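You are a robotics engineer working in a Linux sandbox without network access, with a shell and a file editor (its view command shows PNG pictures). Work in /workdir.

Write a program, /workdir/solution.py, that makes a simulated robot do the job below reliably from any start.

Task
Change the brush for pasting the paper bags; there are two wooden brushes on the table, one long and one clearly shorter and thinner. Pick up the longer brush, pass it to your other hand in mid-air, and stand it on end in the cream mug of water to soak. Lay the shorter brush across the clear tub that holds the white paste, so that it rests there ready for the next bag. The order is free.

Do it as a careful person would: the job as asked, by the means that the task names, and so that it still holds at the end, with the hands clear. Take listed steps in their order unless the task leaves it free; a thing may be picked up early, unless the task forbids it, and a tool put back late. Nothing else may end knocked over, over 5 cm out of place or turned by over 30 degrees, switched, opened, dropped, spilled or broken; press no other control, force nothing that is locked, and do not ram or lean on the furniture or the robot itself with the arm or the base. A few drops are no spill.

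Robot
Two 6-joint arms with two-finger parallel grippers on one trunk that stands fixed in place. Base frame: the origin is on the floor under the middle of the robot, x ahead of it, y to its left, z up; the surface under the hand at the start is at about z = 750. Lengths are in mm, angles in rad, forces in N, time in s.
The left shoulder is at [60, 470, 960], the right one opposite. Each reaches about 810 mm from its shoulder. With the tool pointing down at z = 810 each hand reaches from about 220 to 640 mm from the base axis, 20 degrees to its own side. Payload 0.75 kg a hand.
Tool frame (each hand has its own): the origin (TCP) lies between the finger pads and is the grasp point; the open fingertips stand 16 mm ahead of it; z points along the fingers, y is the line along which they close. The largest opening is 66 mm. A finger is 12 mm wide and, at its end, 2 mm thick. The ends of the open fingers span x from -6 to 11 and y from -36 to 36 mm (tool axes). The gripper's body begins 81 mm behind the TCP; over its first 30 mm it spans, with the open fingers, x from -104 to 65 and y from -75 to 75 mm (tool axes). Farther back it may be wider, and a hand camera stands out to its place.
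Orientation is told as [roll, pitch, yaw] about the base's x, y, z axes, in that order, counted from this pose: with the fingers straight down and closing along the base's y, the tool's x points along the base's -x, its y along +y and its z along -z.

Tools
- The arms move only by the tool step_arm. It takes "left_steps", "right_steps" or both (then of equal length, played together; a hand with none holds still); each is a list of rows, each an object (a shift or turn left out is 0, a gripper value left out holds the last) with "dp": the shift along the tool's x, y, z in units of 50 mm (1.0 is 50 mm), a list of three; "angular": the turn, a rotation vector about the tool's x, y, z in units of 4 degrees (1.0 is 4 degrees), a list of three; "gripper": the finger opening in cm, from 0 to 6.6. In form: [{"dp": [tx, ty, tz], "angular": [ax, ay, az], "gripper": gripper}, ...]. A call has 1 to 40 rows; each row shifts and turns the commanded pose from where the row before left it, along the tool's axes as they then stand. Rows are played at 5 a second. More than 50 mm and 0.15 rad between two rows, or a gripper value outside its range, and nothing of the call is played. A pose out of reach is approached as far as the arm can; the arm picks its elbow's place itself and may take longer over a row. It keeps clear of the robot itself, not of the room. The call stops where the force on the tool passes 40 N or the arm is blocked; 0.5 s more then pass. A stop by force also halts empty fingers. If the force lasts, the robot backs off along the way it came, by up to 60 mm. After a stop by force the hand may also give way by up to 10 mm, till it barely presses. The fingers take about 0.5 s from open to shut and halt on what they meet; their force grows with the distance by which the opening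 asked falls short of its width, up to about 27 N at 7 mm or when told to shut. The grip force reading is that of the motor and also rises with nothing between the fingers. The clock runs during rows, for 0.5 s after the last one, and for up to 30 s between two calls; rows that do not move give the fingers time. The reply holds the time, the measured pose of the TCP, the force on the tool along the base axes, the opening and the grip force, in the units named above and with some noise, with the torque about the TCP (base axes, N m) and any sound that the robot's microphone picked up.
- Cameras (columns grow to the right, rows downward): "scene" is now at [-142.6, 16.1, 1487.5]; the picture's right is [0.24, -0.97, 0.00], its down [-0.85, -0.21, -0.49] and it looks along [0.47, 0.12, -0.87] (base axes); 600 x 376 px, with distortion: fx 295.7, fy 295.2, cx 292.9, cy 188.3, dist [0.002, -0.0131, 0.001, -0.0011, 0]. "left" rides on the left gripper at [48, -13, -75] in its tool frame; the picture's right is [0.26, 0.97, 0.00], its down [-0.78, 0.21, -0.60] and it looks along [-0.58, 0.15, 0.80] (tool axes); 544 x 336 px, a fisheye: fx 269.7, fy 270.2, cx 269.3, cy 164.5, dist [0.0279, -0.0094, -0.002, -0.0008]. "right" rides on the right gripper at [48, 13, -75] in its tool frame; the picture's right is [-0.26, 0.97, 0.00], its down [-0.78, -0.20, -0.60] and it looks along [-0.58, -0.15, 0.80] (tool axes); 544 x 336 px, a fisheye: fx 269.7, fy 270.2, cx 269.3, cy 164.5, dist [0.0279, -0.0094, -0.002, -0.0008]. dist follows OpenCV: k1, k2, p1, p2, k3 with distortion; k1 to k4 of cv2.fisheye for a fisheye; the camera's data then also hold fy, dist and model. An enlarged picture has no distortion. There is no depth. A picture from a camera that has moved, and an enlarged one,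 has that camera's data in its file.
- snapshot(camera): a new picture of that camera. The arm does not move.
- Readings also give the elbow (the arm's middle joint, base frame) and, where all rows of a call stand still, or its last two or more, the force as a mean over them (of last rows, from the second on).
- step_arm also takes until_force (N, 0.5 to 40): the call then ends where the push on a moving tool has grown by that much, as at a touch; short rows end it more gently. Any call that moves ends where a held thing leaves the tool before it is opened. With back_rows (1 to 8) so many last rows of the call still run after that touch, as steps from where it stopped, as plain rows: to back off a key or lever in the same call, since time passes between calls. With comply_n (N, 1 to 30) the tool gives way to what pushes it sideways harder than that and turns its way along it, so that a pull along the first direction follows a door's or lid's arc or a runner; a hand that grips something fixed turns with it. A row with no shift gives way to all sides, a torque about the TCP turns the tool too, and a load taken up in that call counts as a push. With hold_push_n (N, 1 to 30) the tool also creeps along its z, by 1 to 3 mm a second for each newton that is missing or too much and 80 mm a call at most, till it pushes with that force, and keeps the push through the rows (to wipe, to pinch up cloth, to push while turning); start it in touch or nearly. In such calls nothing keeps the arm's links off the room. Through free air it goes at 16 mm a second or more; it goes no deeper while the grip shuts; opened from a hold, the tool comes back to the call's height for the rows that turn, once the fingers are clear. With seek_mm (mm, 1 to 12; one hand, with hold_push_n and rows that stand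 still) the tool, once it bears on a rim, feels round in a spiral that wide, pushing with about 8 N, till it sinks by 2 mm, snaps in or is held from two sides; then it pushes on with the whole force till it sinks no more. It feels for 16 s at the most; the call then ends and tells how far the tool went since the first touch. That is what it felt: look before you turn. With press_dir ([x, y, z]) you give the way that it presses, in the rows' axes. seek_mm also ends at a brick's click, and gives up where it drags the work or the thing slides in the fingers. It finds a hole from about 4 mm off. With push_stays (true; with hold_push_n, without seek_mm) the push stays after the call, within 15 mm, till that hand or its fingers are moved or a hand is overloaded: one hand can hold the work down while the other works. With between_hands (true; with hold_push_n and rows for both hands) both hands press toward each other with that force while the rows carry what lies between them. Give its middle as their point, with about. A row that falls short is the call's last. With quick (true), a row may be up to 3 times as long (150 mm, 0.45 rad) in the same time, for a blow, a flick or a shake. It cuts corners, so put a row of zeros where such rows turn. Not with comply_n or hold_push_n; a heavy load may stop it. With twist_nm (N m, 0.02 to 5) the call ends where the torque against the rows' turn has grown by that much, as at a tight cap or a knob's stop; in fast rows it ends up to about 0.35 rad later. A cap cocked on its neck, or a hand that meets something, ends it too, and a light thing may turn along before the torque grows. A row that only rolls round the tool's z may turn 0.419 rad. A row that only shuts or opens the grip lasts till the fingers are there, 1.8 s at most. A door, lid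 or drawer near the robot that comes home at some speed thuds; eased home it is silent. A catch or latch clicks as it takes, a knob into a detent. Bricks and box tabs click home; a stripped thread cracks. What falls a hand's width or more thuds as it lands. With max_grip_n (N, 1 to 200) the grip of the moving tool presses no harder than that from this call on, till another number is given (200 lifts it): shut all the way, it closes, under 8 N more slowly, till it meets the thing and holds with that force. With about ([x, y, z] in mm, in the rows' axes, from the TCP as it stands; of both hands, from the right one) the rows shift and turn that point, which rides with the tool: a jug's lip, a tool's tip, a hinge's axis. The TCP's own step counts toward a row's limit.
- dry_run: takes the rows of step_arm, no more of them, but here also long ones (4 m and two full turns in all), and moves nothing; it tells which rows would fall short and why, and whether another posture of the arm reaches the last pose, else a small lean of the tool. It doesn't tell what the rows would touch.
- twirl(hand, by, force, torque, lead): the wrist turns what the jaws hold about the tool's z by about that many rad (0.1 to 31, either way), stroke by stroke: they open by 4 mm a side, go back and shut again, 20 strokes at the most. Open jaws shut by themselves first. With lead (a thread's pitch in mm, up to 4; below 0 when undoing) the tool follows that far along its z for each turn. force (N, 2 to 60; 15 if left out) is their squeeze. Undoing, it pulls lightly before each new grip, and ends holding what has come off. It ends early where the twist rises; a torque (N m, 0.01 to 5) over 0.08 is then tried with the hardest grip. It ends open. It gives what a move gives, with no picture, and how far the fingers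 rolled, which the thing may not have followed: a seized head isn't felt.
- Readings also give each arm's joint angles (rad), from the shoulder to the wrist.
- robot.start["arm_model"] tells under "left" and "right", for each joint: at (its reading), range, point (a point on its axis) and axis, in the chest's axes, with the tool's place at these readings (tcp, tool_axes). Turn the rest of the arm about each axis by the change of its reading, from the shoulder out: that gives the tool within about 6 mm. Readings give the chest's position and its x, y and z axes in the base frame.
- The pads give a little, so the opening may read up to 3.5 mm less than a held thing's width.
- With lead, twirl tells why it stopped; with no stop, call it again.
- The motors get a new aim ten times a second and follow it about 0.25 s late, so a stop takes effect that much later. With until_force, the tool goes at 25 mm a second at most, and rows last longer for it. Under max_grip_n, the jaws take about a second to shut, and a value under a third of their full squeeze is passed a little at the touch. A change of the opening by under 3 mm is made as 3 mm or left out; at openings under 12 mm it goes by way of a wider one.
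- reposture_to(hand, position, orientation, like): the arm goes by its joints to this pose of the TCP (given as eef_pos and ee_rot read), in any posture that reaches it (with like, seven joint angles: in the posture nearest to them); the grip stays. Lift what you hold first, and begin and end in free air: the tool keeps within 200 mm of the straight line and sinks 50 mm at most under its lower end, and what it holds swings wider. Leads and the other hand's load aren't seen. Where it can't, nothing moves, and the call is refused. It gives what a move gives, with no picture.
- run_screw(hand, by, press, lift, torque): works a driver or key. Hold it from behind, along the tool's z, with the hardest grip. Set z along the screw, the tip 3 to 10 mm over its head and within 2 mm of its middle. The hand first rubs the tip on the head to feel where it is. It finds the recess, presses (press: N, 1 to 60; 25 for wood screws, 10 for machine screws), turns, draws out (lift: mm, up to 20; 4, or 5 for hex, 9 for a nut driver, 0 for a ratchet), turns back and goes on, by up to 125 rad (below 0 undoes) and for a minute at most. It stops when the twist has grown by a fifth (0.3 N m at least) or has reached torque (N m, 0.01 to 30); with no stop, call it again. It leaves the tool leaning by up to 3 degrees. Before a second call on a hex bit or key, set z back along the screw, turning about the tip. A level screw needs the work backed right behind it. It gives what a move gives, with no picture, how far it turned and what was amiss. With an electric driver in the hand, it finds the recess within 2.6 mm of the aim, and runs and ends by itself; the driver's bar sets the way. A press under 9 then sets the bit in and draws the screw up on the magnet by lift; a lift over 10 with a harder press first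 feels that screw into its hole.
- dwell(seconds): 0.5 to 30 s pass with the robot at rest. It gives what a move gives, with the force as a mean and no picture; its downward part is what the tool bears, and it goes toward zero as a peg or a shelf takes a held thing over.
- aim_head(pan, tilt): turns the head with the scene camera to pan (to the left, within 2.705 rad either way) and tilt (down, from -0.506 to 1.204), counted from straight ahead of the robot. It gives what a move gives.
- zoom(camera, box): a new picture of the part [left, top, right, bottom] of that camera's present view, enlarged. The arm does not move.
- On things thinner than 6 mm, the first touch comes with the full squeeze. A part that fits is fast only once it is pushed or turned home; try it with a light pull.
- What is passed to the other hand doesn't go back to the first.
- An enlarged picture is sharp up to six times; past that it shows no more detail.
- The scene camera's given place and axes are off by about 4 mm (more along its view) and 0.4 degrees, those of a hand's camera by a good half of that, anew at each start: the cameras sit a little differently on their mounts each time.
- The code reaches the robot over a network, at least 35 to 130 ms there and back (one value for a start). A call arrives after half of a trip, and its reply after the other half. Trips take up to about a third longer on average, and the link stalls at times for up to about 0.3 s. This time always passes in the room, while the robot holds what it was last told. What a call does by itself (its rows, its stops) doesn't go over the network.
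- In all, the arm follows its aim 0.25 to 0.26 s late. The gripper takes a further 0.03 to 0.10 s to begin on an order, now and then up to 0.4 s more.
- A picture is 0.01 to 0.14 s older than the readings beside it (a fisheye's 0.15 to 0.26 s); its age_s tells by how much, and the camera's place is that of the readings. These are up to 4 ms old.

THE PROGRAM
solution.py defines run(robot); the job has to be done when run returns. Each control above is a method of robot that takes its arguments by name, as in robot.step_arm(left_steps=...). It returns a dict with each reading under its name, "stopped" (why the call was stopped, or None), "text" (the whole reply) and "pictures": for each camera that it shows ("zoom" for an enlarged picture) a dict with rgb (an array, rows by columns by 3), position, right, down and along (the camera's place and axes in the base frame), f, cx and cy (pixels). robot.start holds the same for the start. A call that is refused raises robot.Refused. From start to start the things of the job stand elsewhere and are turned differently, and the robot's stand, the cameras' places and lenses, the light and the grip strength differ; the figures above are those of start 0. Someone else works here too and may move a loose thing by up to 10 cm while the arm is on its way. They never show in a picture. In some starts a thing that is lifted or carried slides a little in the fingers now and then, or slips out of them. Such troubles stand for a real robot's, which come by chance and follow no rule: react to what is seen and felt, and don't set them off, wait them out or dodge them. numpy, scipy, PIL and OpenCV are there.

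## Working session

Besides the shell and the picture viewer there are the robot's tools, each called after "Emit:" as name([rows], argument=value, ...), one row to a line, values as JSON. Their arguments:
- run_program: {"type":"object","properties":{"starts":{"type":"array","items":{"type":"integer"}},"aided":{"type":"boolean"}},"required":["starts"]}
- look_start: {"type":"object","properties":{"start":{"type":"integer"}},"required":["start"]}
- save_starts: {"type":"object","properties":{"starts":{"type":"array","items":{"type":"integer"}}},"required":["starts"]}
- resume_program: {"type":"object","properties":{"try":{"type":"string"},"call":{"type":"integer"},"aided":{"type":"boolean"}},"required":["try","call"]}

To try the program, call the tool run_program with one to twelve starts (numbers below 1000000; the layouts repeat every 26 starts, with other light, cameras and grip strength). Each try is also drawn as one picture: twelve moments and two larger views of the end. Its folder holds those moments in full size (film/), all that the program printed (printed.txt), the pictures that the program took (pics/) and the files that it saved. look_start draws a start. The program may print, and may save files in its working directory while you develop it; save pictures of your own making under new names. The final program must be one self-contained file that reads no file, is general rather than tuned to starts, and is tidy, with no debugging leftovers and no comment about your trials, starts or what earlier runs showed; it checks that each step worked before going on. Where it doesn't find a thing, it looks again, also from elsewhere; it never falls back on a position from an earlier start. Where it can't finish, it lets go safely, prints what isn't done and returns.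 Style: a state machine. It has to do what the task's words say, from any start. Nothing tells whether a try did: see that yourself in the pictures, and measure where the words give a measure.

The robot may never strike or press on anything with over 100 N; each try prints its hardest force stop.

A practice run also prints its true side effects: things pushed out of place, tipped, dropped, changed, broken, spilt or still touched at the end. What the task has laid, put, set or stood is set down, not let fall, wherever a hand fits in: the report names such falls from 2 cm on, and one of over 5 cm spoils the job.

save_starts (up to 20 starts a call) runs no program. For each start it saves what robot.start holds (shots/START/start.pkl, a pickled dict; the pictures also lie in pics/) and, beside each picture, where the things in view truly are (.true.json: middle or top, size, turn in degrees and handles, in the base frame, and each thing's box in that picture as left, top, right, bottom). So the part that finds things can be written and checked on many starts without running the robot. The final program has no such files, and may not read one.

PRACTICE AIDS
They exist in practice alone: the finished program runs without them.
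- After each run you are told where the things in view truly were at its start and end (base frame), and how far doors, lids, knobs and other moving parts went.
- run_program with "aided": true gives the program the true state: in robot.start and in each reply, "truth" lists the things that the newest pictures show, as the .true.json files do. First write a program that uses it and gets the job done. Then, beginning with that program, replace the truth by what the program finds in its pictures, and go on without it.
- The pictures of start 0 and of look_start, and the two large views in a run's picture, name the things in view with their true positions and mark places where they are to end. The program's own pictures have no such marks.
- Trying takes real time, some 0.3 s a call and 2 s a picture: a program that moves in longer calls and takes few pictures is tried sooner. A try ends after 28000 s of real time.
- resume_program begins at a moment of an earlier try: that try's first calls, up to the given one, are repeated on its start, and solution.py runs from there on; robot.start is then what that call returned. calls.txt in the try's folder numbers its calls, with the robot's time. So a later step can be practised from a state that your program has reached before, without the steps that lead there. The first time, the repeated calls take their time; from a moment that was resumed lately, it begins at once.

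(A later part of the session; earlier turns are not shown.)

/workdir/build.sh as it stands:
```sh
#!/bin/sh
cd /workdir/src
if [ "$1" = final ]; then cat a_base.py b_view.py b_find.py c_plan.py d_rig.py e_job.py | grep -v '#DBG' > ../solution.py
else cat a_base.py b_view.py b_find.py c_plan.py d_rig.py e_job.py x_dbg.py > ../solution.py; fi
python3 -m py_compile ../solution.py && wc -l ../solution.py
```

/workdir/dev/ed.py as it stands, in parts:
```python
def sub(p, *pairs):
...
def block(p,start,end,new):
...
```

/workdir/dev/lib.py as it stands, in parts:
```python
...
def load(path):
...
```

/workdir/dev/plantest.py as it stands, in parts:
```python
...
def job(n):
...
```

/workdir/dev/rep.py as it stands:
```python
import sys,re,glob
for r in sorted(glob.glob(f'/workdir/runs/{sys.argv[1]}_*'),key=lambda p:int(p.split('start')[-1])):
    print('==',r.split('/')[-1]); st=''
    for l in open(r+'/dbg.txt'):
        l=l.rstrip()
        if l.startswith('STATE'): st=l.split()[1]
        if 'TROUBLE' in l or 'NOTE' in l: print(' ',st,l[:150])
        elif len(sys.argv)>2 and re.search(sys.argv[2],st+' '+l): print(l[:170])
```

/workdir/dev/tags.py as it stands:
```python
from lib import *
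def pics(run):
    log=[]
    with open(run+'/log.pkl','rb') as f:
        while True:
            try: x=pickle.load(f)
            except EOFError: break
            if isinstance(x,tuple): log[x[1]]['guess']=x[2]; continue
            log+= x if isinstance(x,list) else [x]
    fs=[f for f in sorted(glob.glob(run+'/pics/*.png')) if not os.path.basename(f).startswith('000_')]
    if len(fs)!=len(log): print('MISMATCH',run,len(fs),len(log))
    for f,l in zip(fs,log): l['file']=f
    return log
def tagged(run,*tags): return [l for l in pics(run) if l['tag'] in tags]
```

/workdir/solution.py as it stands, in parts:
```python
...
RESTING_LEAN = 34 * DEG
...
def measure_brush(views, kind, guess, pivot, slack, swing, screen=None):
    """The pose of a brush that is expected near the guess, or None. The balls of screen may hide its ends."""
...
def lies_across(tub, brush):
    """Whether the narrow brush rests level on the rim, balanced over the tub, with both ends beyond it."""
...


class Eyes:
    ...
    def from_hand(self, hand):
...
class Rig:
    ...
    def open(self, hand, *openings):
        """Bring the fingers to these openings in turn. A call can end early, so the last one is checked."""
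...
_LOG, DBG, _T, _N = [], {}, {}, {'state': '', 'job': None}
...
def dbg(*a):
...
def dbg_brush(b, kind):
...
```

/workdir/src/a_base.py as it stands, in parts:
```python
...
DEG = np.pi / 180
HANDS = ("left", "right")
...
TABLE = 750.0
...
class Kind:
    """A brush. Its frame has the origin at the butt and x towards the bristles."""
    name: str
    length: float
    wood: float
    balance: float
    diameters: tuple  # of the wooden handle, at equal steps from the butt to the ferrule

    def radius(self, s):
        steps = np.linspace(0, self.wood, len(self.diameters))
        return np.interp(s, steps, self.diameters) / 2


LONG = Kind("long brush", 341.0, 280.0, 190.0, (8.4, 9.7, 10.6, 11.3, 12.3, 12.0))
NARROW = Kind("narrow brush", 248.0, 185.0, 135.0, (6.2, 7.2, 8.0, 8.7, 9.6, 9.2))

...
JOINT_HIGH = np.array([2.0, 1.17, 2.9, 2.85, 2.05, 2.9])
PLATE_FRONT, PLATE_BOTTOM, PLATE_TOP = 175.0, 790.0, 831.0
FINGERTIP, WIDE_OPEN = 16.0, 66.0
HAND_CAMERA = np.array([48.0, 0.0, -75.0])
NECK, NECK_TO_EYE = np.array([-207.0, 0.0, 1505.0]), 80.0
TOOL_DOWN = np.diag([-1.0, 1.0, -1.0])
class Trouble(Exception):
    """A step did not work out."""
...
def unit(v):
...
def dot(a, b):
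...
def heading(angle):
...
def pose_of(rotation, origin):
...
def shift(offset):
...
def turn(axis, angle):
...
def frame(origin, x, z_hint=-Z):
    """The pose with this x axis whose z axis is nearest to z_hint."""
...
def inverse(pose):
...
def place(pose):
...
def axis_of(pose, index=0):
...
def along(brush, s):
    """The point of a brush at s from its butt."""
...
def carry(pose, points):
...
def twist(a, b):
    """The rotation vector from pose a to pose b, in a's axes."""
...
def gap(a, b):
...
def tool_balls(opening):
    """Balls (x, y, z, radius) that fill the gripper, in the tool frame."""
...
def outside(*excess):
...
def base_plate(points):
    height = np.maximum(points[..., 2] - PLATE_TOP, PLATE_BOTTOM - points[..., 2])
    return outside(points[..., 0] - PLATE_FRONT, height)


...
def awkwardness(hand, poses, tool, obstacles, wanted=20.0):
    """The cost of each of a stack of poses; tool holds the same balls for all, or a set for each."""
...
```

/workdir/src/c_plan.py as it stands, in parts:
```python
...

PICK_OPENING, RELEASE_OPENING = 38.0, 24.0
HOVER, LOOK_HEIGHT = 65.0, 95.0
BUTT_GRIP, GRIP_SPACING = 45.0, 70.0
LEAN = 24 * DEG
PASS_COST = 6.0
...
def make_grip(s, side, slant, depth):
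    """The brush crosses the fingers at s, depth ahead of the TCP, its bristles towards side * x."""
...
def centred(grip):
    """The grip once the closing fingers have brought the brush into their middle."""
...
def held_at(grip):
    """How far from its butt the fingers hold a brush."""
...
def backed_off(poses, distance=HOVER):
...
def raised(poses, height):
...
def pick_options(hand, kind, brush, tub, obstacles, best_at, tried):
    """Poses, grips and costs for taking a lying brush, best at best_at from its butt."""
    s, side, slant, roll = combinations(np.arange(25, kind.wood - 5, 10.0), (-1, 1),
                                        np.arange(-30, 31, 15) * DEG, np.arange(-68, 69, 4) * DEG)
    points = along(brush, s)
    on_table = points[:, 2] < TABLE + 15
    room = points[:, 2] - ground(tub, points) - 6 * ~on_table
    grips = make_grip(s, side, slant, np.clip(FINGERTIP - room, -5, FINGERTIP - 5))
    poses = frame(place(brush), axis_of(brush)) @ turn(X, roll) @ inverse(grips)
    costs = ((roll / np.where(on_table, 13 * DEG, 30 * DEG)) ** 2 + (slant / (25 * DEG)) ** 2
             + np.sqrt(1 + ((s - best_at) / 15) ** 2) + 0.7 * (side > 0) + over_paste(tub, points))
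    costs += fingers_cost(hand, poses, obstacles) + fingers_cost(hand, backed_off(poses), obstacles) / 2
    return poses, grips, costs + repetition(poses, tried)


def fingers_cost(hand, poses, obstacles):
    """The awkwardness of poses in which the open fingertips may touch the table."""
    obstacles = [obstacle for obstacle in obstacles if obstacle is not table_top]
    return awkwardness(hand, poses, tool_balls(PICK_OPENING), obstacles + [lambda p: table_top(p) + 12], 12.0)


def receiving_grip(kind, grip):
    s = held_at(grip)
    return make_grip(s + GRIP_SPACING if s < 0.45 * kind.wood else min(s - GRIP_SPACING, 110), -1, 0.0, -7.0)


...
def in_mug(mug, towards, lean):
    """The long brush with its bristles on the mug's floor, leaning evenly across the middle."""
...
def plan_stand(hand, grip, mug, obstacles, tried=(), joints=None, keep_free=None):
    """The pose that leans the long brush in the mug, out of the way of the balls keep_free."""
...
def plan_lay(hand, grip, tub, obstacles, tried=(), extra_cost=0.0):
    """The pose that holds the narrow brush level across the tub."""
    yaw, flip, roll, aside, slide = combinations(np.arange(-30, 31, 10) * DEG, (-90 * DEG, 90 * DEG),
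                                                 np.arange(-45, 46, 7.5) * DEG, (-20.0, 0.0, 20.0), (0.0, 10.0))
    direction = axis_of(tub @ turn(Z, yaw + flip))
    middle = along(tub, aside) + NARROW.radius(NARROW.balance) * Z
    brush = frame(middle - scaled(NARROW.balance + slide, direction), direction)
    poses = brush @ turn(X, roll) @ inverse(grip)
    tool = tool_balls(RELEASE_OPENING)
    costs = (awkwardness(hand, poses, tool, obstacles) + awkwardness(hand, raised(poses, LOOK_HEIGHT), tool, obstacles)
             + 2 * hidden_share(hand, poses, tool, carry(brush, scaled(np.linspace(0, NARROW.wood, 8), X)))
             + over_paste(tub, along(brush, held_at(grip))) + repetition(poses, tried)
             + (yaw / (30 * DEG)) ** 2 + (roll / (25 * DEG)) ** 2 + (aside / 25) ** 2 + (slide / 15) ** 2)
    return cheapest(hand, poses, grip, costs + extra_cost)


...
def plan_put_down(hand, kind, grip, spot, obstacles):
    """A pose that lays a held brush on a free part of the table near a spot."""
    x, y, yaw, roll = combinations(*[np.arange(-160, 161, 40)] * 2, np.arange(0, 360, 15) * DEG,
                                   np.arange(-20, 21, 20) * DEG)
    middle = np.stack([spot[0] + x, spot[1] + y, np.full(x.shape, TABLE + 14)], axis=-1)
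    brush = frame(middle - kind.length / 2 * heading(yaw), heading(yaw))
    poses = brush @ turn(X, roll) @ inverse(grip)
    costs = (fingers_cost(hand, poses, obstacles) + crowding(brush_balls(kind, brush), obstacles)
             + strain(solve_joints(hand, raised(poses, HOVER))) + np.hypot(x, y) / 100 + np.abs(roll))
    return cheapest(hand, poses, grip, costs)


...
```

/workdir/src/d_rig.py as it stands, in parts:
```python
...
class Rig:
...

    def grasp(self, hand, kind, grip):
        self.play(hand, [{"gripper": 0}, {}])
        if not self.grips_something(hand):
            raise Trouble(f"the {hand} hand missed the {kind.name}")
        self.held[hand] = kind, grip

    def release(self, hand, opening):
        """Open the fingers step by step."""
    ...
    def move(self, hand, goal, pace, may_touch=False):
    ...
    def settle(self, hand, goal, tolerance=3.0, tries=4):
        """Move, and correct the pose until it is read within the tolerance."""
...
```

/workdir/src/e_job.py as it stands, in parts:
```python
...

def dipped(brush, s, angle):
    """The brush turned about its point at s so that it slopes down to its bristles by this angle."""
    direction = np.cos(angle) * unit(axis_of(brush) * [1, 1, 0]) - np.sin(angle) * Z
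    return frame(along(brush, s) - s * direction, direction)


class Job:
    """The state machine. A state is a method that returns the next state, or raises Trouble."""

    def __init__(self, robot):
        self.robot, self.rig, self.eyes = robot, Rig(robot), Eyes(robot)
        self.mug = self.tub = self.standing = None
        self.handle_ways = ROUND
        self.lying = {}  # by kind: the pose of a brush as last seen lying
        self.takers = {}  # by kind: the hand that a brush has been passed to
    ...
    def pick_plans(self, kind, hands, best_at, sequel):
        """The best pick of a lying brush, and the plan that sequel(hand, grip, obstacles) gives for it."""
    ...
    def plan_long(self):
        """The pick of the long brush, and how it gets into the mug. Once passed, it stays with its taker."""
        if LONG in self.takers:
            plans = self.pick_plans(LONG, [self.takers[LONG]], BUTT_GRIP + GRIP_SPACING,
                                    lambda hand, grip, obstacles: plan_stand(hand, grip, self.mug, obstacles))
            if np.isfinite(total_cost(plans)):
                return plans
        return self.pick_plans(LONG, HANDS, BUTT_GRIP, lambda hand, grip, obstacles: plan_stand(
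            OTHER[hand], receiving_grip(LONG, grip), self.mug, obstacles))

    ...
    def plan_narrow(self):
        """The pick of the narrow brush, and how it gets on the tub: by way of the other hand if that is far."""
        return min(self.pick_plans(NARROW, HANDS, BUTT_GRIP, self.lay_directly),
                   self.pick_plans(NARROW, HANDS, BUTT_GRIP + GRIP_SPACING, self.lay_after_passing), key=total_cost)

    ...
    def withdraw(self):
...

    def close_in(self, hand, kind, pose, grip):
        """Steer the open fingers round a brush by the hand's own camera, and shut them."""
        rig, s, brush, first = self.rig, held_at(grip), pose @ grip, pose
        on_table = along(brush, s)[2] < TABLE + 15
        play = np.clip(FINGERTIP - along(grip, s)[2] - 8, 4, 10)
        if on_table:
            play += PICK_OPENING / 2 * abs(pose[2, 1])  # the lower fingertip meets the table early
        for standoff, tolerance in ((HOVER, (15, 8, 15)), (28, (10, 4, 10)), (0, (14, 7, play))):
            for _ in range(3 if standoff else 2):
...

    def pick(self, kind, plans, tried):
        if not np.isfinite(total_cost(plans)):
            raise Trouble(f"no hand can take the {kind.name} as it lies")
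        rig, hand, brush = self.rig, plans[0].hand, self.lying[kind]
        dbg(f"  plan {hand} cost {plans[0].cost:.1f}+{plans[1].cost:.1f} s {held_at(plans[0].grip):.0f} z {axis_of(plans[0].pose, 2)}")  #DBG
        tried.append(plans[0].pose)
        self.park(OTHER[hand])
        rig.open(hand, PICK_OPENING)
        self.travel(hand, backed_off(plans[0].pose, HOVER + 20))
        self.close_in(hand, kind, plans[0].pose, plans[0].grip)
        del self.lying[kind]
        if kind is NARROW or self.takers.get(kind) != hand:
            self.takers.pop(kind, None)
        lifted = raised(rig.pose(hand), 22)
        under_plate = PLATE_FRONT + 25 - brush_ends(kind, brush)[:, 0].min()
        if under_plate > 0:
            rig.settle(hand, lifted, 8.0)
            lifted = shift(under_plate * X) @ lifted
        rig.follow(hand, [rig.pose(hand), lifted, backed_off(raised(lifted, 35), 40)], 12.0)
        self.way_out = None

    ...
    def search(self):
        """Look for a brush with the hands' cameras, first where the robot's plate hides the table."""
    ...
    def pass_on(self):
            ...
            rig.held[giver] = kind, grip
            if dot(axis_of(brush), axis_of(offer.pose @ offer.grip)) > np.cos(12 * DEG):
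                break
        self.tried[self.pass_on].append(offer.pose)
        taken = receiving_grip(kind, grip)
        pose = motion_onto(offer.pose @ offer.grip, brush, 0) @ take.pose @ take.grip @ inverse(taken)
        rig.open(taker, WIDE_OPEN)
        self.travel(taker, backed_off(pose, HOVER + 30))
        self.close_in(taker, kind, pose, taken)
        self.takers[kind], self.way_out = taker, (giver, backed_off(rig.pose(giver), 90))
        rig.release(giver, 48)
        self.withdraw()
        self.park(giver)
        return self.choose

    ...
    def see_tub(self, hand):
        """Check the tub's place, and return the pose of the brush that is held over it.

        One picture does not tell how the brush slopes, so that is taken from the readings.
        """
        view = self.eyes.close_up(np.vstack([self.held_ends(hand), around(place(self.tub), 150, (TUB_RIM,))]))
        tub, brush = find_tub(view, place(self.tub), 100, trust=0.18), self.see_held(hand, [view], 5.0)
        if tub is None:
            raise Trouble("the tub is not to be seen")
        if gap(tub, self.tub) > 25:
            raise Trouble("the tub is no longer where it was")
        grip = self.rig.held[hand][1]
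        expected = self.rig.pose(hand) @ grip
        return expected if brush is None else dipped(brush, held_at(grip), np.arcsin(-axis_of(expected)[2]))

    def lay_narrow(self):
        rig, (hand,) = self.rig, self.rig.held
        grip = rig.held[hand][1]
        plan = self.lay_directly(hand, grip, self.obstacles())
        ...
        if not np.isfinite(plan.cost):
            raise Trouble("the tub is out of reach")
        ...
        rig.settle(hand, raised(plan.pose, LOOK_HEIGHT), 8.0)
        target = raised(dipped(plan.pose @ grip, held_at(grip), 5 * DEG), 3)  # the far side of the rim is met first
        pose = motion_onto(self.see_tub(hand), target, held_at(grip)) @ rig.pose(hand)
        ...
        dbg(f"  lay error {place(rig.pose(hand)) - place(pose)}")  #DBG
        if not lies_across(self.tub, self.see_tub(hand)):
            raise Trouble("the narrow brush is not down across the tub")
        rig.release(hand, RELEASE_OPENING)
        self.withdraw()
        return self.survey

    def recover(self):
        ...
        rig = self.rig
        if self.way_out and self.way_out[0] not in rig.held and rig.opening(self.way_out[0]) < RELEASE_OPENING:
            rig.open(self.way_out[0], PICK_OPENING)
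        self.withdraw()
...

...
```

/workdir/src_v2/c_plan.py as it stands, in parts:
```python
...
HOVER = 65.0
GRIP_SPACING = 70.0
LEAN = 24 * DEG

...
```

```bash
cd /workdir && python3 dev/rep.py 021 'lay_narrow.*(held|lay |tub score)' | cut -c1-120 | head -42
```

```text
== 021_start19
  pick_narrow   TROUBLE the narrow brush is no longer where it was
  pick_narrow    NOTE left hand out of reach, approached as far as the arm can: row 3 (row 3: the arm would meet the rob
  pick_narrow    NOTE left hand out of reach, approached as far as the arm can: row 2 (row 2: the arm would meet the rob
  pick_narrow    NOTE left hand out of reach, approached as far as the arm can: row 2 (row 2: the arm would meet the rob
  pick_narrow    NOTE left hand out of reach, approached as far as the arm can: row 2 (row 2: the arm would meet the rob
  pick_narrow    NOTE left hand out of reach, approached as far as the arm can: row 1 (row 1: the arm would meet the rob
  pick_narrow   TROUBLE the left hand missed the narrow brush
  pick_narrow    NOTE left hand out of reach, approached as far as the arm can: row 5 (row 5: the arm would meet the rob
  pick_narrow    NOTE left hand out of reach, approached as far as the arm can: row 2 (row 2: the arm would meet the rob
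  pick_narrow    NOTE left hand out of reach, approached as far as the arm can: row 2 (row 2: the arm would meet the rob
  pick_narrow    NOTE left hand out of reach, approached as far as the arm can: row 2 (row 2: the arm would meet the rob
  pick_narrow    NOTE left hand out of reach, approached as far as the arm can: row 2 (row 2: the arm would meet the rob
  pick_narrow    NOTE left hand out of reach, approached as far as the arm can: row 1 (row 1: the arm would meet the rob
  pick_narrow   TROUBLE the left hand missed the narrow brush
  pick_narrow    NOTE left hand out of reach, approached as far as the arm can: row 2 (row 2: the arm would meet the rob
  pick_narrow    NOTE left hand out of reach, approached as far as the arm can: row 1 (row 1: the arm would meet the rob
  pick_narrow    NOTE left hand out of reach, approached as far as the arm can: row 1 (row 1: the arm would meet the rob
  pick_narrow    NOTE left hand out of reach, approached as far as the arm can: row 1 (row 1: the arm would meet the rob
  pick_narrow    NOTE left hand out of reach, approached as far as the arm can: row 1 (row 1: the arm would meet the rob
  pick_narrow    NOTE left hand out of reach, approached as far as the arm can: row 1 (row 1: the arm would meet the rob
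  pick_narrow    NOTE left hand out of reach, approached as far as the arm can: row 1 (row 1: the arm would meet the rob
  pick_narrow    NOTE left hand out of reach, approached as far as the arm can: row 1 (row 1: the arm would meet the rob
  pick_narrow    NOTE left hand out of reach, approached as far as the arm can: row 1 (row 1: the arm would meet the rob
  pick_narrow    NOTE left hand out of reach, approached as far as the arm can: row 1 (row 1: the arm would meet the rob
  pick_narrow    NOTE left hand out of reach, approached as far as the arm can: row 1 (row 1: the arm would meet the rob
  pick_narrow    NOTE left hand out of reach, approached as far as the arm can: row 1 (row 1: the arm would meet the rob
  pick_narrow    NOTE left hand out of reach, approached as far as the arm can: row 1 (row 1: the arm would meet the rob
  pick_narrow   TROUBLE the left arm did not get where it was sent
  pick_narrow    NOTE right hand out of reach, approached as far as the arm can: row 3 (row 3: the arm would meet the ro
  pick_narrow    NOTE right hand out of reach, approached as far as the arm can: row 2 (row 2: the arm would meet the ro
  pick_narrow   TROUBLE the right hand missed the narrow brush
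  pick_narrow    NOTE left hand out of reach, approached as far as the arm can: row 5 (row 5: the arm would meet the rob
  pick_narrow    NOTE left hand out of reach, approached as far as the arm can: row 1 (row 1: the arm would meet the rob
  pick_narrow    NOTE left hand out of reach, approached as far as the arm can: row 2 (row 2: the arm would meet the rob
  pick_narrow    NOTE left hand out of reach, approached as far as the arm can: row 2 (row 2: the arm would meet the rob
  pick_narrow    NOTE left hand out of reach, approached as far as the arm can: row 2 (row 2: the arm would meet the rob
  pick_narrow    NOTE left hand out of reach, approached as far as the arm can: row 2 (row 2: the arm would meet the rob
  pick_narrow    NOTE left hand out of reach, approached as far as the arm can: row 2 (row 2: the arm would meet the rob
  pick_narrow    NOTE left hand out of reach, approached as far as the arm can: row 1 (row 1: the arm would meet the rob
  pick_narrow    NOTE left hand out of reach, approached as far as the arm can: row 1 (row 1: the arm would meet the rob
  pick_narrow    NOTE left hand out of reach, approached as far as the arm can: row 1 (row 1: the arm would meet the rob
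```

```bash
cd /workdir && grep -m2 NOTE runs/021_start19/dbg.txt; cat src/a_base.py > solution.py && cat >> solution.py <<'EOF'

import pickle
def run(robot):
    out = []
    for hand in HANDS[:1]:
        r = robot.start
        cur = pose_of(Rotation.from_euler("xyz", r[hand + "_ee_rot"]).as_matrix() @ TOOL_DOWN, r[hand + "_eef_pos"])
        for opening in (38,):
            r = robot.step_arm(**{hand + "_steps": [{"gripper": opening / 10}, {}, {}, {}]})
            cur = pose_of(Rotation.from_euler("xyz", r[hand + "_ee_rot"]).as_matrix() @ TOOL_DOWN, r[hand + "_eef_pos"])
            for yaw in (-135, -90, -45, 0, 45, 90, -170):
                for lean in (0, 15, 30, 45):
                    for slant in ((0, -25, 25) if yaw in (-90, 90) else (0,)):
                        for z in (762, 800):
                            R = turn(Y, lean * DEG) @ turn(X, slant * DEG) @ turn(Z, yaw * DEG) @ pose_of(TOOL_DOWN, np.zeros(3))
                            poses = [cur, shift([330, 150, 900]) @ R] + [shift([x, 150, z]) @ R for x in [330] + list(range(290, 139, -5))]
                            rows = [{"dp": list(place(inverse(a) @ b) / 50), "angular": list(twist(a, b) / (4 * DEG))} for a, b in zip(poses, poses[1:])]
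                            try:
                                d = robot.dry_run(**{hand + "_steps": rows})
                            except robot.Refused as e:
                                d = {'text': 'REFUSED ' + str(e)}
                            out.append((hand, opening, yaw, lean, slant, z, np.array(poses[1:]), {k: v for k, v in d.items() if k != 'pictures'}))
    pickle.dump(out, open('probe.pkl', 'wb'))
EOF
```

```text
   NOTE left hand out of reach, approached as far as the arm can: row 3 (row 3: the arm would meet the robot's body; short by 6.0 mm and 0.017 rad)
   NOTE left hand out of reach, approached as far as the arm can: row 2 (row 2: the arm would meet the robot's body; short by 6.0 mm and 0.017 rad)
```

Emit:
run_program(starts=[24])

```text
start 24: the program ran to its end; ended at 6 s after 89 calls; force stops 0; side effects: none; picture: runs/022_start24/film.png
truly, at the start (base frame, mm): paste brush middle [614.0, 163.0, 811.0], turned 64.0 degrees; mug middle [639.0, -74.0, 797.0], turned 169.0 degrees; narrow brush middle [463.0, -25.0, 755.0], turned 58.0 degrees; paste tub middle [629.0, 163.0, 778.0], turned -81.0 degrees; bone folder middle [642.0, -189.0, 753.0], turned -18.0 degrees
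truly, at the end (base frame, mm): paste brush middle [614.0, 163.0, 811.0], turned 64.0 degrees; mug middle [639.0, -74.0, 797.0], turned 169.0 degrees; narrow brush middle [463.0, -25.0, 755.0], turned 58.0 degrees; paste tub middle [629.0, 163.0, 778.0], turned -81.0 degrees; bone folder middle [642.0, -189.0, 753.0], turned -18.0 degrees
```

```bash
cd /workdir && cp solution.py dev/probe_plate.py && ./build.sh && python3 - <<'EOF'
import pickle
o=pickle.load(open('runs/022_start24/probe.pkl','rb'))
d=o[12][-1]; print(list(d.keys())); print(d['text'][:900])
EOF
```

```text
1552 ../solution.py
['stopped', 'text', 'left hand would fall short']
left hand would fall short: row 12, 13, 14, 15, 16, 17, 18, 19, 20, 21, 22, 23, 24, 25, 26, 27, 28, 29, 30, 31, 32, 33 (row 12: the arm would meet the robot's body; short by 8.0 mm and 0.0 rad; no clear posture reaches the last pose from here)
```

```bash
cd /workdir/dev && cat > t20.py <<'EOF'
from env import *
import re
o=pickle.load(open('/workdir/runs/022_start24/probe.pkl','rb'))
print(repr(o[12][-1]['left hand would fall short'])[:200]); print([ (k,v) for k,v in o[0][-1].items() if k!='text'][1][1][:50])
for hand,op,yaw,lean,slant,z,poses,d in o:
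    t=d['text']; m=re.search(r'row (\d+): ([^;]*); short by ([\d.]+)',t)
    if not m: print(yaw,lean,slant,z,'OK',t[:60]); continue
    i=int(m[1])-1
    if 'body' not in m[2] or i<2: print(yaw,lean,slant,z,'|',i,m[2][:40]); continue
    lim=shift([float(m[3]),0,0])@poses[i]
    tb=tool_balls(op); B=np.c_[carry(lim,tb[:,:3]),tb[:,3]]; c=base_plate(B[:,:3])-B[:,3]; k=np.argmin(c)
    print(yaw,lean,slant,z,f'x{lim[0,3]:.0f} c{c[k]:.0f} b{k}',end=' ; ' if z==762 else '\n')
EOF
python3 t20.py
```

```text
"row 12, 13, 14, 15, 16, 17, 18, 19, 20, 21, 22, 23, 24, 25, 26, 27, 28, 29, 30, 31, 32, 33 (row 12: the arm would meet the robot's body; short by 8.0 mm and 0.0 rad; no clear posture reaches the last
row 14, 15, 16, 17, 18, 19, 20, 21, 22, 23, 24, 25
-135 0 0 762 x241 c-3 b24 ; -135 0 0 800 x222 c12 b10
-135 15 0 762 x213 c8 b24 ; -135 15 0 800 x210 c9 b10
-135 30 0 762 x200 c8 b10 ; -135 30 0 800 x202 c7 b7
-135 45 0 762 x195 c9 b8 ; -135 45 0 800 x201 c8 b7
-90 0 0 762 x253 c8 b14 ; -90 0 0 800 x221 c10 b10
-90 0 -25 762 x253 c1 b19 ; -90 0 -25 800 x223 c12 b13
-90 0 25 762 x253 c1 b14 ; -90 0 25 800 x223 c12 b10
-90 15 0 762 x209 c7 b10 ; -90 15 0 800 x209 c7 b7
-90 15 -25 762 x232 c8 b19 ; -90 15 -25 800 x213 c8 b11
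-90 15 25 762 x234 c9 b14 ; -90 15 25 800 x213 c9 b10
-90 30 0 762 x201 c6 b8 ; -90 30 0 800 x203 c2 b7
-90 30 -25 762 x203 c6 b11 ; -90 30 -25 800 x205 c4 b7
-90 30 25 762 x203 c7 b10 ; -90 30 25 800 x204 c4 b7
-90 45 0 762 x198 c8 b8 ; -90 45 0 800 x203 c5 b7
-90 45 -25 762 x201 c9 b9 ; -90 45 -25 800 x205 c6 b7
-90 45 25 762 x199 c8 b8 ; -90 45 25 800 x203 c6 b7
-45 0 0 762 x240 c5 b19 ; -45 0 0 800 x222 c9 b11
-45 15 0 762 x214 c8 b26 ; -45 15 0 800 x209 c5 b11
-45 30 0 762 x202 c8 b11 ; -45 30 0 800 x205 c8 b7
-45 45 0 762 x199 c11 b9 ; -45 45 0 800 x204 c9 b7
0 0 0 762 x237 c-6 b26 ; 0 0 0 800 x200 c1 b4
0 15 0 762 x191 c-3 b26 ; 0 15 0 800 x190 c-1 b4
0 30 0 762 x184 c2 b4 ; 0 30 0 800 x193 c8 b0
0 45 0 762 x181 c7 b4 ; 0 45 0 800 x194 c8 b0
45 0 0 762 x240 c5 b23 ; 45 0 0 800 x221 c8 b4
45 15 0 762 x214 c8 b26 ; 45 15 0 800 x209 c5 b4
45 30 0 762 x202 c8 b4 ; 45 30 0 800 x205 c8 b0
45 45 0 762 x199 c11 b2 ; 45 45 0 800 x204 c9 b0
90 0 0 762 x253 c8 b18 ; 90 0 0 800 x221 c10 b3
90 0 -25 762 x253 c1 b18 ; 90 0 -25 800 x222 c11 b3
90 0 25 762 x253 c1 b23 ; 90 0 25 800 x223 c12 b6
90 15 0 762 x209 c7 b3 ; 90 15 0 800 x209 c7 b0
90 15 -25 762 x232 c8 b18 ; 90 15 -25 800 x212 c8 b3
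90 15 25 762 x233 c8 b23 ; 90 15 25 800 x212 c7 b4
90 30 0 762 x201 c6 b1 ; 90 30 0 800 x203 c2 b0
90 30 -25 762 x203 c7 b3 ; 90 30 -25 800 x204 c4 b0
90 30 25 762 x203 c6 b4 ; 90 30 25 800 x205 c4 b0
90 45 0 762 x198 c8 b1 ; 90 45 0 800 x203 c5 b0
90 45 -25 762 x199 c8 b1 ; 90 45 -25 800 x203 c6 b0
90 45 25 762 x200 c8 b2 ; 90 45 25 800 x205 c6 b0
-170 0 0 762 x211 c-4 b24 ; -170 0 0 800 x206 c7 b10
-170 15 0 762 x198 c7 b12 ; -170 15 0 800 x196 c5 b10
-170 30 0 762 x187 c5 b10 ; -170 30 0 800 x192 c7 b7
-170 45 0 762 x184 c10 b10 ; -170 45 0 800 x193 c8 b7
```

```bash
cd /workdir && for s in 43 41 24; do awk '/STATE lay_narrow/{f=1} /STATE survey/{f=0} f' runs/021_start$s/dbg.txt | grep 'held\|lay \|TROUBLE\|measure\|plan' | cut -c1-125; echo; done; grep -h "standoff 0" runs/02[01]*/dbg.txt | awk -F'[][]' '{split($2,a," "); printf "%s ", a[2]}'
```

```text
  plan cost 1.6 s 47 grip [47.2 -0.  11.3] [-1. -0. -0.]
    measure n13 whole[1 0] misfit 9.3 bias 0.44 d [-1.1 -0.7 -0.4] a [2.1 0.9]
  held mid[512.  162.1 906.4] yaw4.3 el-0.3 TRUE [518.0, 161.0, 907.0] yaw4.0 el2 foot898.0
  lay change [ 2.1 -0.5  2.5] [ 0.   4.7 -2.8]
  lay error [-0.1 -1.2 -0.1]
    measure n16 whole[1 0] misfit 7.9 bias 0.30 d [-3.2 -1.  -0.5] a [ 2.4 -1.6]
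  held mid[509.8 161.8 809.4] yaw5.9 el-3.3 TRUE [518.0, 162.0, 811.0] yaw6.0 el1 foot804.0
  TROUBLE the narrow brush is not down across the tub
  plan cost 2.9 s 47 grip [47.2 -0.  11.3] [-1. -0. -0.]
    measure n27 whole[1 0] misfit 17.3 bias 0.28 d [1.3 1.9 0.7] a [ 1.9 -0.8]
  held mid[499.  174.5 908. ] yaw-26.0 el0.6 TRUE [502.0, 173.0, 910.0] yaw-27.0 el3 foot900.0
  lay change [0.4 1.6 3.8] [-0.9  5.  -1.9]
  lay error [ 0.3 -0.1 -2.7]
    measure n20 whole[1 0] misfit 11.1 bias 0.35 d [-1.2  2.   0.6] a [ 2. -2.]
  held mid[502.4 174.4 807.5] yaw-23.9 el-2.8 TRUE [508.0, 172.0, 810.0] yaw-25.0 el1 foot804.0
  TROUBLE the narrow brush is not down across the tub
  plan cost 3.0 s 47 grip [47.2 -0.  11.3] [-1. -0. -0.]
    measure n45 whole[0 1] misfit 6.5 bias 0.15 d [ 2.9  1.5 -0.2] a [ 3.2 -1.8]
  held mid[523.7 176.4 910.7] yaw-157.4 el-0.1 TRUE [522.0, 174.0, 912.0] yaw-158.0 el3 foot901.0
  lay change [ 2.2 -0.5  3.6] [ 0.3  6.  -1.5]
  lay error [ 0.9 -0.9  1.5]
    measure n38 whole[0 1] misfit 18.3 bias 0.04 d [-1.1  2.1 -0.4] a [ 3.6 -0.4]
  held mid[537.9 171.2 807.4] yaw-153.6 el-5.9 TRUE [531.0, 166.0, 812.0] yaw-154.0 el3 foot802.0

  plan cost 2.8 s 55 grip [54.9 -0.  15.5] [-1.   0.  -0.1]
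    measure n35 whole[1 0] misfit 23.7 bias 0.34 d [22.3 -5.2  2.3] a [-0.4  1.5]
  held mid[481.2  25.  907.6] yaw13.0 el-0.7 TRUE [475.0, 21.0, 909.0] yaw13.0 el3 foot898.0
  lay change [-19.9  -9.7   4.9] [-0.8  4.2  2.8]
  lay error [-0.1  0.3  1.4]
    measure n29 whole[1 0] misfit 26.3 bias 0.08 d [20.4 -4.6  2.1] a [ 1.4 -0.8]
  held mid[457.8   9.  809.5] yaw9.6 el-4.8 TRUE [455.0, 7.0, 815.0] yaw10.0 el4 foot801.0

  plan cost 3.5 s 56 grip [54.1  0.  28.4] [-1.  -0.  -0.3]
    measure n17 whole[1 0] misfit 3.9 bias 0.40 d [ 1.1 -5.6 -2.6] a [0.5 0.5]
  held mid[595.8 168.6 902.3] yaw18.6 el-1.4 TRUE [603.0, 164.0, 902.0] yaw18.0 el2 foot893.0
  lay change [ 1.8 -5.7  3.3] [ 1.4  4.  -2.8]
  lay error [2.8 0.3 2.5]
    measure n17 whole[1 0] misfit 5.3 bias 0.26 d [-0.4 -5.4 -2.3] a [0.7 0.4]
  held mid[598.1 162.4 810.5] yaw19.0 el-4.7 TRUE [607.0, 159.0, 814.0] yaw19.0 el3 foot802.0

0.4 -0.5 2.3 0.2 1.5 -0. 0.6 3.8 -1.2 0.1 0.3 0.9 -0.6 -1.1 1.9 2.5 2.6 -0. -0.9 2.6 -0. 1.1 1.4 0.1 -0. 1.4 0.1 -1.3 4.5 -1.5 -2.5 -0.1 -0.1 4. 0.5 0.5 -1.9 -2. -3.2 -2.8 3.5 0.2 2.9 5.4 -0.2 2.4 -4.7 -1.6 1.6 1.6 -0.3 -2.2 4.2 3. -0.3 -3.3 -0.1 
```

```bash
cd /workdir/dev && cat > e3.py <<'EOF'
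from ed import *
sub('a_base.py',
('PLATE_FRONT, PLATE_BOTTOM, PLATE_TOP = 175.0, 790.0, 831.0\n','PLATE_FRONT, PLATE_BOTTOM, PLATE_TOP = 175.0, 790.0, 831.0\nKEEP_OUT = 7.0  # the controller holds the arms this far off the plate\n'),
('return outside(points[..., 0] - PLATE_FRONT, height)','return outside(points[..., 0] - PLATE_FRONT, height) - KEEP_OUT'))
sub('c_plan.py',
('PICK_OPENING, RELEASE_OPENING = 38.0, 24.0','PICK_OPENING, NARROW_OPENING = 38.0, 26.0'),
('''    costs += fingers_cost(hand, poses, obstacles) + fingers_cost(hand, backed_off(poses), obstacles) / 2
''','''    costs += (fingers_cost(hand, poses, NARROW_OPENING, obstacles)
              + sum(fingers_cost(hand, backed_off(poses, standoff), PICK_OPENING, obstacles) / 2
                    for standoff in (NEAR, HOVER)))
'''),
('HOVER, LOOK_HEIGHT = 65.0, 95.0','NEAR, HOVER, LOOK_HEIGHT = 28.0, 65.0, 95.0'),
('def fingers_cost(hand, poses, obstacles):','def fingers_cost(hand, poses, opening, obstacles):'),
('tool_balls(PICK_OPENING), obstacles + [lambda','tool_balls(opening), obstacles + [lambda'),
('tool = tool_balls(RELEASE_OPENING)','tool = tool_balls(NARROW_OPENING)'),
('costs = (fingers_cost(hand, poses, obstacles) + crowding','costs = (fingers_cost(hand, poses, NARROW_OPENING, obstacles) + crowding'))
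sub('d_rig.py',
('def grasp(self, hand, kind, grip):','def grasp(self, hand, kind, brush):\n        grip = centred(inverse(self.pose(hand)) @ brush)'))
block('e_job.py','    def close_in(','    def pick(',
'''    def line_up(self, hand, kind, pose, grip):
        """Steer the open fingers round a brush by the hand's own camera.

        Returns the pose of the brush as that camera saw it, and whether the fingers are ready to shut on it.
        """
        rig, s, brush, first = self.rig, held_at(grip), pose @ grip, pose
        on_table = along(brush, s)[2] < TABLE + 15
        play = np.clip(FINGERTIP - along(grip, s)[2] - 8, 4, 10)
        if on_table:
            play += NARROW_OPENING / 2 * abs(pose[2, 1])  # the lower fingertip meets the table early
        for standoff, tolerance in ((HOVER, (15, 8, 15)), (NEAR, (10, 4, 10)), (0, (14, 7, play))):
            for _ in range(3 if standoff else 2):
                if standoff == 0 and on_table:
                    rig.open(hand, NARROW_OPENING)
                    rig.move(hand, raised(pose, -6), 10.0, may_touch=True)
                else:
                    rig.settle(hand, backed_off(pose, standoff), min(tolerance) * 0.7)
                self.way_out = hand, backed_off(pose, HOVER + 15)
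                brush = measure_brush([self.eyes.from_hand(hand)], kind, brush, s, 15.0, 6 * DEG)
                if brush is None:
                    raise Trouble(f"the {hand} hand's camera does not find the {kind.name}")
                seen = inverse(pose) @ brush
                offset = along(seen, s) - along(grip, s)
                if standoff < HOVER and abs(offset[0]) < 20:
                    offset -= dot(offset, axis_of(seen)) * axis_of(seen)
                pose = pose @ shift(offset) @ turn(Z, np.arctan(axis_of(seen)[1] / axis_of(seen)[0]))
                if gap(pose, first) > 45:
                    raise Trouble(f"the {kind.name} is no longer where it was")
                error = place(inverse(rig.pose(hand)) @ backed_off(pose, standoff))
                dbg(f"  standoff {standoff} error {error} moved {place(pose) - place(first)}")  #DBG
                if np.all(np.abs(error) < tolerance) and not standoff:
                    return brush, True
                if not np.isfinite(awkwardness(hand, pose[None], tool_balls(NARROW_OPENING), [base_plate])[0]):
                    return brush, False
                if np.all(np.abs(error) < tolerance):
                    break
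            if abs(error[1]) > 11:
                return brush, False
        return brush, abs(error[2]) < play + 7

''')
sub('e_job.py',
('''        self.close_in(hand, kind, plans[0].pose, plans[0].grip)
        del self.lying[kind]
''','''        seen, ready = self.line_up(hand, kind, plans[0].pose, plans[0].grip)
        if not ready:
            dbg("  TROUBLE replan", dbg_brush(seen, kind))  #DBG
            s = held_at(plans[0].grip)
            self.lying[kind] = raised(sloped(seen, s, slope_of(brush)), along(brush, s)[2] - along(seen, s)[2])
            return self.withdraw()
        rig.grasp(hand, kind, seen)
        del self.lying[kind]
'''),
('''    def pick(self, kind, plans, tried):
''','''    def pick(self, kind, plans, tried):
        """Lift a lying brush. If the hand cannot get at it as planned, back off and keep the closer look."""
'''),
('''        self.close_in(taker, kind, pose, taken)
''','''        seen, ready = self.line_up(taker, kind, pose, taken)
        if not ready:
            raise Trouble(f"the {taker} hand cannot be lined up with the {kind.name}")
        rig.grasp(taker, kind, seen)
'''),
('dipped(brush, held_at(grip), np.arcsin(-axis_of(expected)[2]))','sloped(brush, held_at(grip), slope_of(expected))'),
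('raised(dipped(plan.pose @ grip, held_at(grip), 5 * DEG), 3)','raised(sloped(plan.pose @ grip, held_at(grip), -5 * DEG), 3)'),
('lies_across(self.tub, self.see_tub(hand))','lies_across(self.tub, sloped(self.see_tub(hand), held_at(grip), 0))'),
('''        rig.release(hand, RELEASE_OPENING)
        self.withdraw()''','''        rig.release(hand, NARROW_OPENING)
        self.withdraw()'''),
('rig.opening(self.way_out[0]) < RELEASE_OPENING:\n            rig.open(self.way_out[0], PICK_OPENING)','rig.opening(self.way_out[0]) < NARROW_OPENING:\n            rig.open(self.way_out[0], NARROW_OPENING)'),
('rig.release(hand, RELEASE_OPENING)','rig.release(hand, NARROW_OPENING)'))
block('e_job.py','def dipped(','class Job',
'''def slope_of(brush):
    return np.arcsin(axis_of(brush)[2])


def sloped(brush, s, slope):
    """The brush turned about its point at s so that it rises towards its bristles at this angle."""
    direction = np.cos(slope) * unit(axis_of(brush) * [1, 1, 0]) + np.sin(slope) * Z
    return frame(along(brush, s) - s * direction, direction)


''')
EOF
python3 e3.py && cd .. && ./build.sh && grep -n RELEASE_OPENING solution.py; cd dev && cat > t21.py <<'EOF'
from plantest import *
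for c,yaw in (([205,56,755],-83),([199,50,755],-78),([194,43,755],-78),([200,43,755],-90),([195,43,755],90)):
    j=job(19); u=heading(np.array(yaw*DEG)); j.lying={NARROW:frame(np.array(c)-124*u,u)}
    j.standing=in_mug(j.mug,heading(np.array(-40*DEG)),RESTING_LEAN)
    p=j.plan_narrow()
    print(c,yaw,None if p is None else (p[0].hand,round(p[0].cost,1),round(held_at(p[0].grip)),place(p[0].pose),axis_of(p[0].pose,2),p[1].hand,round(p[1].cost,1)))
EOF
python3 t21.py
```

```text
1578 ../solution.py
[205, 56, 755] -83 ('left', np.float64(7.4), 65, array([202.4, 112.3, 764.7]), array([-0.4,  0.2, -0.9]), 'left', np.float64(2.4))
[199, 50, 755] -78 ('right', np.float64(5.6), 145, array([207.5,  27.4, 765. ]), array([-0.4,  0.2, -0.9]), 'left', np.float64(13.3))
[194, 43, 755] -78 ('left', np.float64(12.2), 175, array([208.3,  -6.1, 765.3]), array([-0.3, -0.1, -0.9]), 'left', np.float64(11.0))
[200, 43, 755] -90 ('left', np.float64(5.6), 45, array([203.8, 122. , 765.3]), array([-0.3, -0. , -0.9]), 'left', np.float64(1.0))
[195, 43, 755] 90 ('left', np.float64(8.4), 55, array([199.5, -26. , 765. ]), array([-0.4,  0. , -0.9]), 'left', np.float64(1.5))
```

```bash
cd /workdir/dev && cat > e4.py <<'EOF'
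from ed import *
sub('a_base.py',
('    balance: float\n','    balance: float\n    best_grip: float  # for putting it in its place\n'),
('280.0, 190.0, (','280.0, 190.0, 115.0, ('),
('185.0, 135.0, (','185.0, 135.0, 45.0, ('))
sub('c_plan.py',
('BUTT_GRIP, GRIP_SPACING = 45.0, 70.0\n','GRIP_SPACING = 70.0\n'),
('''    return make_grip(s + GRIP_SPACING if s < 0.45 * kind.wood else min(s - GRIP_SPACING, 110), -1, 0.0, -7.0)
''','''    s = s + GRIP_SPACING if s < 0.45 * kind.wood else min(s - GRIP_SPACING, kind.best_grip)
    return make_grip(s, -1, 0.0, -7.0)
'''))
sub('e_job.py',
('[self.takers[LONG]], BUTT_GRIP + GRIP_SPACING,','[self.takers[LONG]], LONG.best_grip,'),
('self.pick_plans(LONG, HANDS, BUTT_GRIP, lambda hand, grip, obstacles: plan_stand(','self.pick_plans(LONG, HANDS, LONG.best_grip - GRIP_SPACING, lambda hand, grip, obstacles: plan_stand('),
('HANDS, BUTT_GRIP, self.lay_directly','HANDS, NARROW.best_grip, self.lay_directly'),
('HANDS, BUTT_GRIP + GRIP_SPACING, self.lay_after_passing), key=total_cost)','HANDS, NARROW.best_grip + GRIP_SPACING, self.lay_after_passing),\n                   key=total_cost)'))
EOF
python3 e4.py && cd .. && ./build.sh
```

```text
1581 ../solution.py
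```

Emit:
run_program(starts=[19,43,45,50], aided=true)

```text
start 19: the program ran to its end; ended at 158 s after 100 calls; force stops 0; side effects: none; picture: runs/023_start19/film.png
truly, at the start (base frame, mm): paste brush middle [364.0, 163.0, 811.0], turned 64.0 degrees; mug middle [379.0, -80.0, 797.0], turned -177.0 degrees; narrow brush middle [216.0, -20.0, 755.0], turned -78.0 degrees; paste tub middle [379.0, 164.0, 778.0], turned -81.0 degrees; starch paste middle [374.0, 177.0, 769.0]; bone folder middle [392.0, -189.0, 753.0], turned -18.0 degrees; cardboard former middle [403.0, 459.0, 753.0], turned -90.0 degrees; half-made paper bag middle [318.0, 458.0, 754.0]; card mat middle [325.0, 462.0, 750.0], its own corners [[188.0, 691.0, 750.0], [176.0, 238.0, 750.0], [459.0, 251.0, 750.0], [475.0, 668.0, 750.0]], 100% lying open; paper sheet under the former middle [316.0, 492.0, 751.0], its own corners [[163.0, 718.0, 750.0], [174.0, 249.0, 751.0], [469.0, 289.0, 751.0], [458.0, 710.0, 750.0]], 100% lying open; small paper sheet middle [681.0, 273.0, 751.0], its own corners [[605.0, 342.0, 751.0], [598.0, 212.0, 751.0], [758.0, 203.0, 751.0], [765.0, 333.0, 751.0]], 100% lying open; small paper sheet middle [683.0, 274.0, 751.0], its own corners [[603.0, 339.0, 751.0], [604.0, 209.0, 751.0], [764.0, 210.0, 751.0], [763.0, 340.0, 751.0]], 100% lying open; small paper sheet middle [685.0, 277.0, 751.0], its own corners [[604.0, 340.0, 751.0], [606.0, 210.0, 751.0], [766.0, 213.0, 751.0], [764.0, 343.0, 751.0]], 100% lying open; small paper sheet middle [688.0, 269.0, 750.0], its own corners [[610.0, 337.0, 750.0], [606.0, 207.0, 750.0], [765.0, 202.0, 750.0], [770.0, 332.0, 750.0]], 100% lying open; small paper sheet middle [689.0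, 276.0, 750.0], its own corners [[606.0, 337.0, 750.0], [612.0, 207.0, 750.0], [772.0, 215.0, 750.0], [765.0, 345.0, 750.0]], 100% lying open; spare blank middle [631.0, -34.0, 751.0], its own corners [[501.0, 178.0, 751.0], [496.0, -242.0, 751.0], [761.0, -245.0, 751.0], [766.0, 175.0, 751.0]], 100% lying open
truly, at the end (base frame, mm): paste brush middle [459.0, -101.0, 902.0], turned 160.0 degrees; mug middle [379.0, -80.0, 797.0], turned -177.0 degrees; narrow brush middle [384.0, 167.0, 811.0], turned -172.0 degrees; paste tub middle [378.0, 164.0, 778.0], turned -81.0 degrees; half-made paper bag middle [318.0, 458.0, 754.0]; card mat middle [325.0, 462.0, 750.0], its own corners [[188.0, 691.0, 750.0], [176.0, 238.0, 750.0], [459.0, 251.0, 750.0], [475.0, 668.0, 750.0]], 100% lying open; paper sheet under the former middle [316.0, 492.0, 751.0], its own corners [[163.0, 718.0, 750.0], [174.0, 249.0, 751.0], [469.0, 289.0, 751.0], [458.0, 710.0, 750.0]], 100% lying open; cardboard former middle [403.0, 459.0, 753.0], turned -90.0 degrees; starch paste middle [381.0, 168.0, 771.0]; bone folder middle [392.0, -189.0, 753.0], turned -18.0 degrees
Done.

start 43: the program ran to its end; ended at 151 s after 88 calls; force stops 0; side effects: none; picture: runs/023_start43/film.png
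truly, at the start (base frame, mm): paste brush middle [514.0, 163.0, 811.0], turned 64.0 degrees; mug middle [538.0, -67.0, 797.0], turned 159.0 degrees; narrow brush middle [377.0, 66.0, 755.0], turned -103.0 degrees; paste tub middle [529.0, 164.0, 778.0], turned -81.0 degrees; starch paste middle [524.0, 177.0, 769.0]; bone folder middle [542.0, -189.0, 753.0], turned -18.0 degrees
truly, at the end (base frame, mm): paste brush middle [602.0, -120.0, 901.0], turned 135.0 degrees; mug middle [538.0, -67.0, 797.0], turned 159.0 degrees; narrow brush middle [515.0, 166.0, 810.0], turned 7.0 degrees; paste tub middle [529.0, 164.0, 778.0], turned -81.0 degrees; half-made paper bag middle [468.0, 458.0, 754.0]; paper sheet under the former middle [466.0, 492.0, 751.0], its own corners [[313.0, 718.0, 750.0], [324.0, 249.0, 751.0], [619.0, 289.0, 751.0], [608.0, 710.0, 750.0]], 100% lying open; card mat middle [475.0, 462.0, 750.0], its own corners [[338.0, 691.0, 750.0], [326.0, 238.0, 750.0], [609.0, 251.0, 750.0], [625.0, 668.0, 750.0]], 100% lying open; cardboard former middle [553.0, 459.0, 753.0], turned -90.0 degrees
Done.

start 45: the program ran to its end; ended at 191 s after 125 calls; force stops 0; side effects: none; picture: runs/023_start45/film.png
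truly, at the start (base frame, mm): paste brush middle [364.0, 163.0, 811.0], turned 64.0 degrees; mug middle [379.0, -80.0, 797.0], turned -177.0 degrees; narrow brush middle [216.0, -20.0, 755.0], turned -78.0 degrees; paste tub middle [379.0, 163.0, 778.0], turned -81.0 degrees; bone folder middle [392.0, -189.0, 753.0], turned -18.0 degrees; starch paste middle [374.0, 177.0, 769.0]; spare blank middle [631.0, -34.0, 751.0], its own corners [[501.0, 178.0, 751.0], [496.0, -242.0, 751.0], [761.0, -245.0, 751.0], [766.0, 175.0, 751.0]], 100% lying open; spare blank middle [633.0, -38.0, 752.0], its own corners [[505.0, 175.0, 752.0], [496.0, -245.0, 752.0], [761.0, -250.0, 752.0], [770.0, 170.0, 752.0]], 100% lying open; spare blank middle [633.0, -35.0, 750.0], its own corners [[506.0, 178.0, 750.0], [496.0, -242.0, 750.0], [761.0, -249.0, 751.0], [771.0, 171.0, 750.0]], 100% lying open; spare blank middle [634.0, -28.0, 751.0], its own corners [[499.0, 181.0, 751.0], [504.0, -239.0, 751.0], [769.0, -237.0, 751.0], [764.0, 183.0, 751.0]], 100% lying open; spare blank middle [637.0, -40.0, 750.0], its own corners [[500.0, 166.0, 750.0], [510.0, -253.0, 750.0], [775.0, -246.0, 750.0], [764.0, 173.0, 750.0]], 100% lying open; half-made paper bag middle [318.0, 458.0, 754.0]; spare blank middle [639.0, -28.0, 751.0], its own corners [[503.0, 180.0, 751.0], [510.0, -240.0, 751.0], [775.0, -236.0, 751.0], [768.0, 184.0, 751.0]], 100% lying open; card mat middle [325.0, 462.0, 750.0], its own corners [[188.0, 691.0, 750.0], [176.0, 238.0, 750.0], [459.0, 251.0, 750.0], [475.0, 668.0, 750.0]], 100% lying open; cardboard former middle [403.0, 459.0, 753.0], turned -90.0 degrees; paper sheet under the former middle [316.0, 492.0, 751.0], its own corners [[163.0, 718.0, 750.0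], [174.0, 249.0, 751.0], [469.0, 289.0, 751.0], [458.0, 710.0, 750.0]], 100% lying open
truly, at the end (base frame, mm): paste brush middle [381.0, -142.0, 898.0], turned 74.0 degrees; mug middle [379.0, -80.0, 797.0], turned -177.0 degrees; narrow brush middle [365.0, 165.0, 810.0], turned 10.0 degrees; paste tub middle [379.0, 164.0, 778.0], turned -81.0 degrees; half-made paper bag middle [318.0, 458.0, 754.0]; card mat middle [325.0, 462.0, 750.0], its own corners [[188.0, 691.0, 750.0], [176.0, 238.0, 750.0], [459.0, 251.0, 750.0], [475.0, 668.0, 750.0]], 100% lying open; paper sheet under the former middle [316.0, 492.0, 751.0], its own corners [[163.0, 718.0, 750.0], [174.0, 249.0, 751.0], [469.0, 289.0, 751.0], [458.0, 710.0, 750.0]], 100% lying open; cardboard former middle [403.0, 459.0, 753.0], turned -90.0 degrees; starch paste middle [377.0, 174.0, 770.0]; bone folder middle [392.0, -189.0, 753.0], turned -18.0 degrees
pick_narrow: the left hand's camera does not find the narrow brush
Done.

start 50: the program ran to its end; ended at 145 s after 86 calls; force stops 0; side effects: none; picture: runs/023_start50/film.png
truly, at the start (base frame, mm): paste brush middle [614.0, 163.0, 811.0], turned 64.0 degrees; mug middle [639.0, -74.0, 797.0], turned 169.0 degrees; narrow brush middle [463.0, -25.0, 755.0], turned 58.0 degrees; paste tub middle [629.0, 164.0, 778.0], turned -81.0 degrees; starch paste middle [624.0, 177.0, 769.0]; bone folder middle [642.0, -189.0, 753.0], turned -18.0 degrees; half-made paper bag middle [568.0, 458.0, 754.0]; card mat middle [575.0, 462.0, 750.0], its own corners [[438.0, 691.0, 750.0], [426.0, 238.0, 750.0], [709.0, 251.0, 750.0], [725.0, 668.0, 750.0]], 100% lying open
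truly, at the end (base frame, mm): paste brush middle [665.0, -142.0, 903.0], turned 103.0 degrees; mug middle [639.0, -74.0, 797.0], turned 169.0 degrees; narrow brush middle [610.0, 151.0, 810.0], turned 29.0 degrees; paste tub middle [629.0, 164.0, 778.0], turned -81.0 degrees; paper sheet under the former middle [566.0, 492.0, 751.0], its own corners [[413.0, 718.0, 750.0], [424.0, 249.0, 751.0], [719.0, 289.0, 751.0], [708.0, 710.0, 750.0]], 100% lying open; half-made paper bag middle [568.0, 458.0, 754.0]; card mat middle [575.0, 462.0, 750.0], its own corners [[438.0, 691.0, 750.0], [426.0, 238.0, 750.0], [709.0, 251.0, 750.0], [725.0, 668.0, 750.0]], 100% lying open
Done.
```

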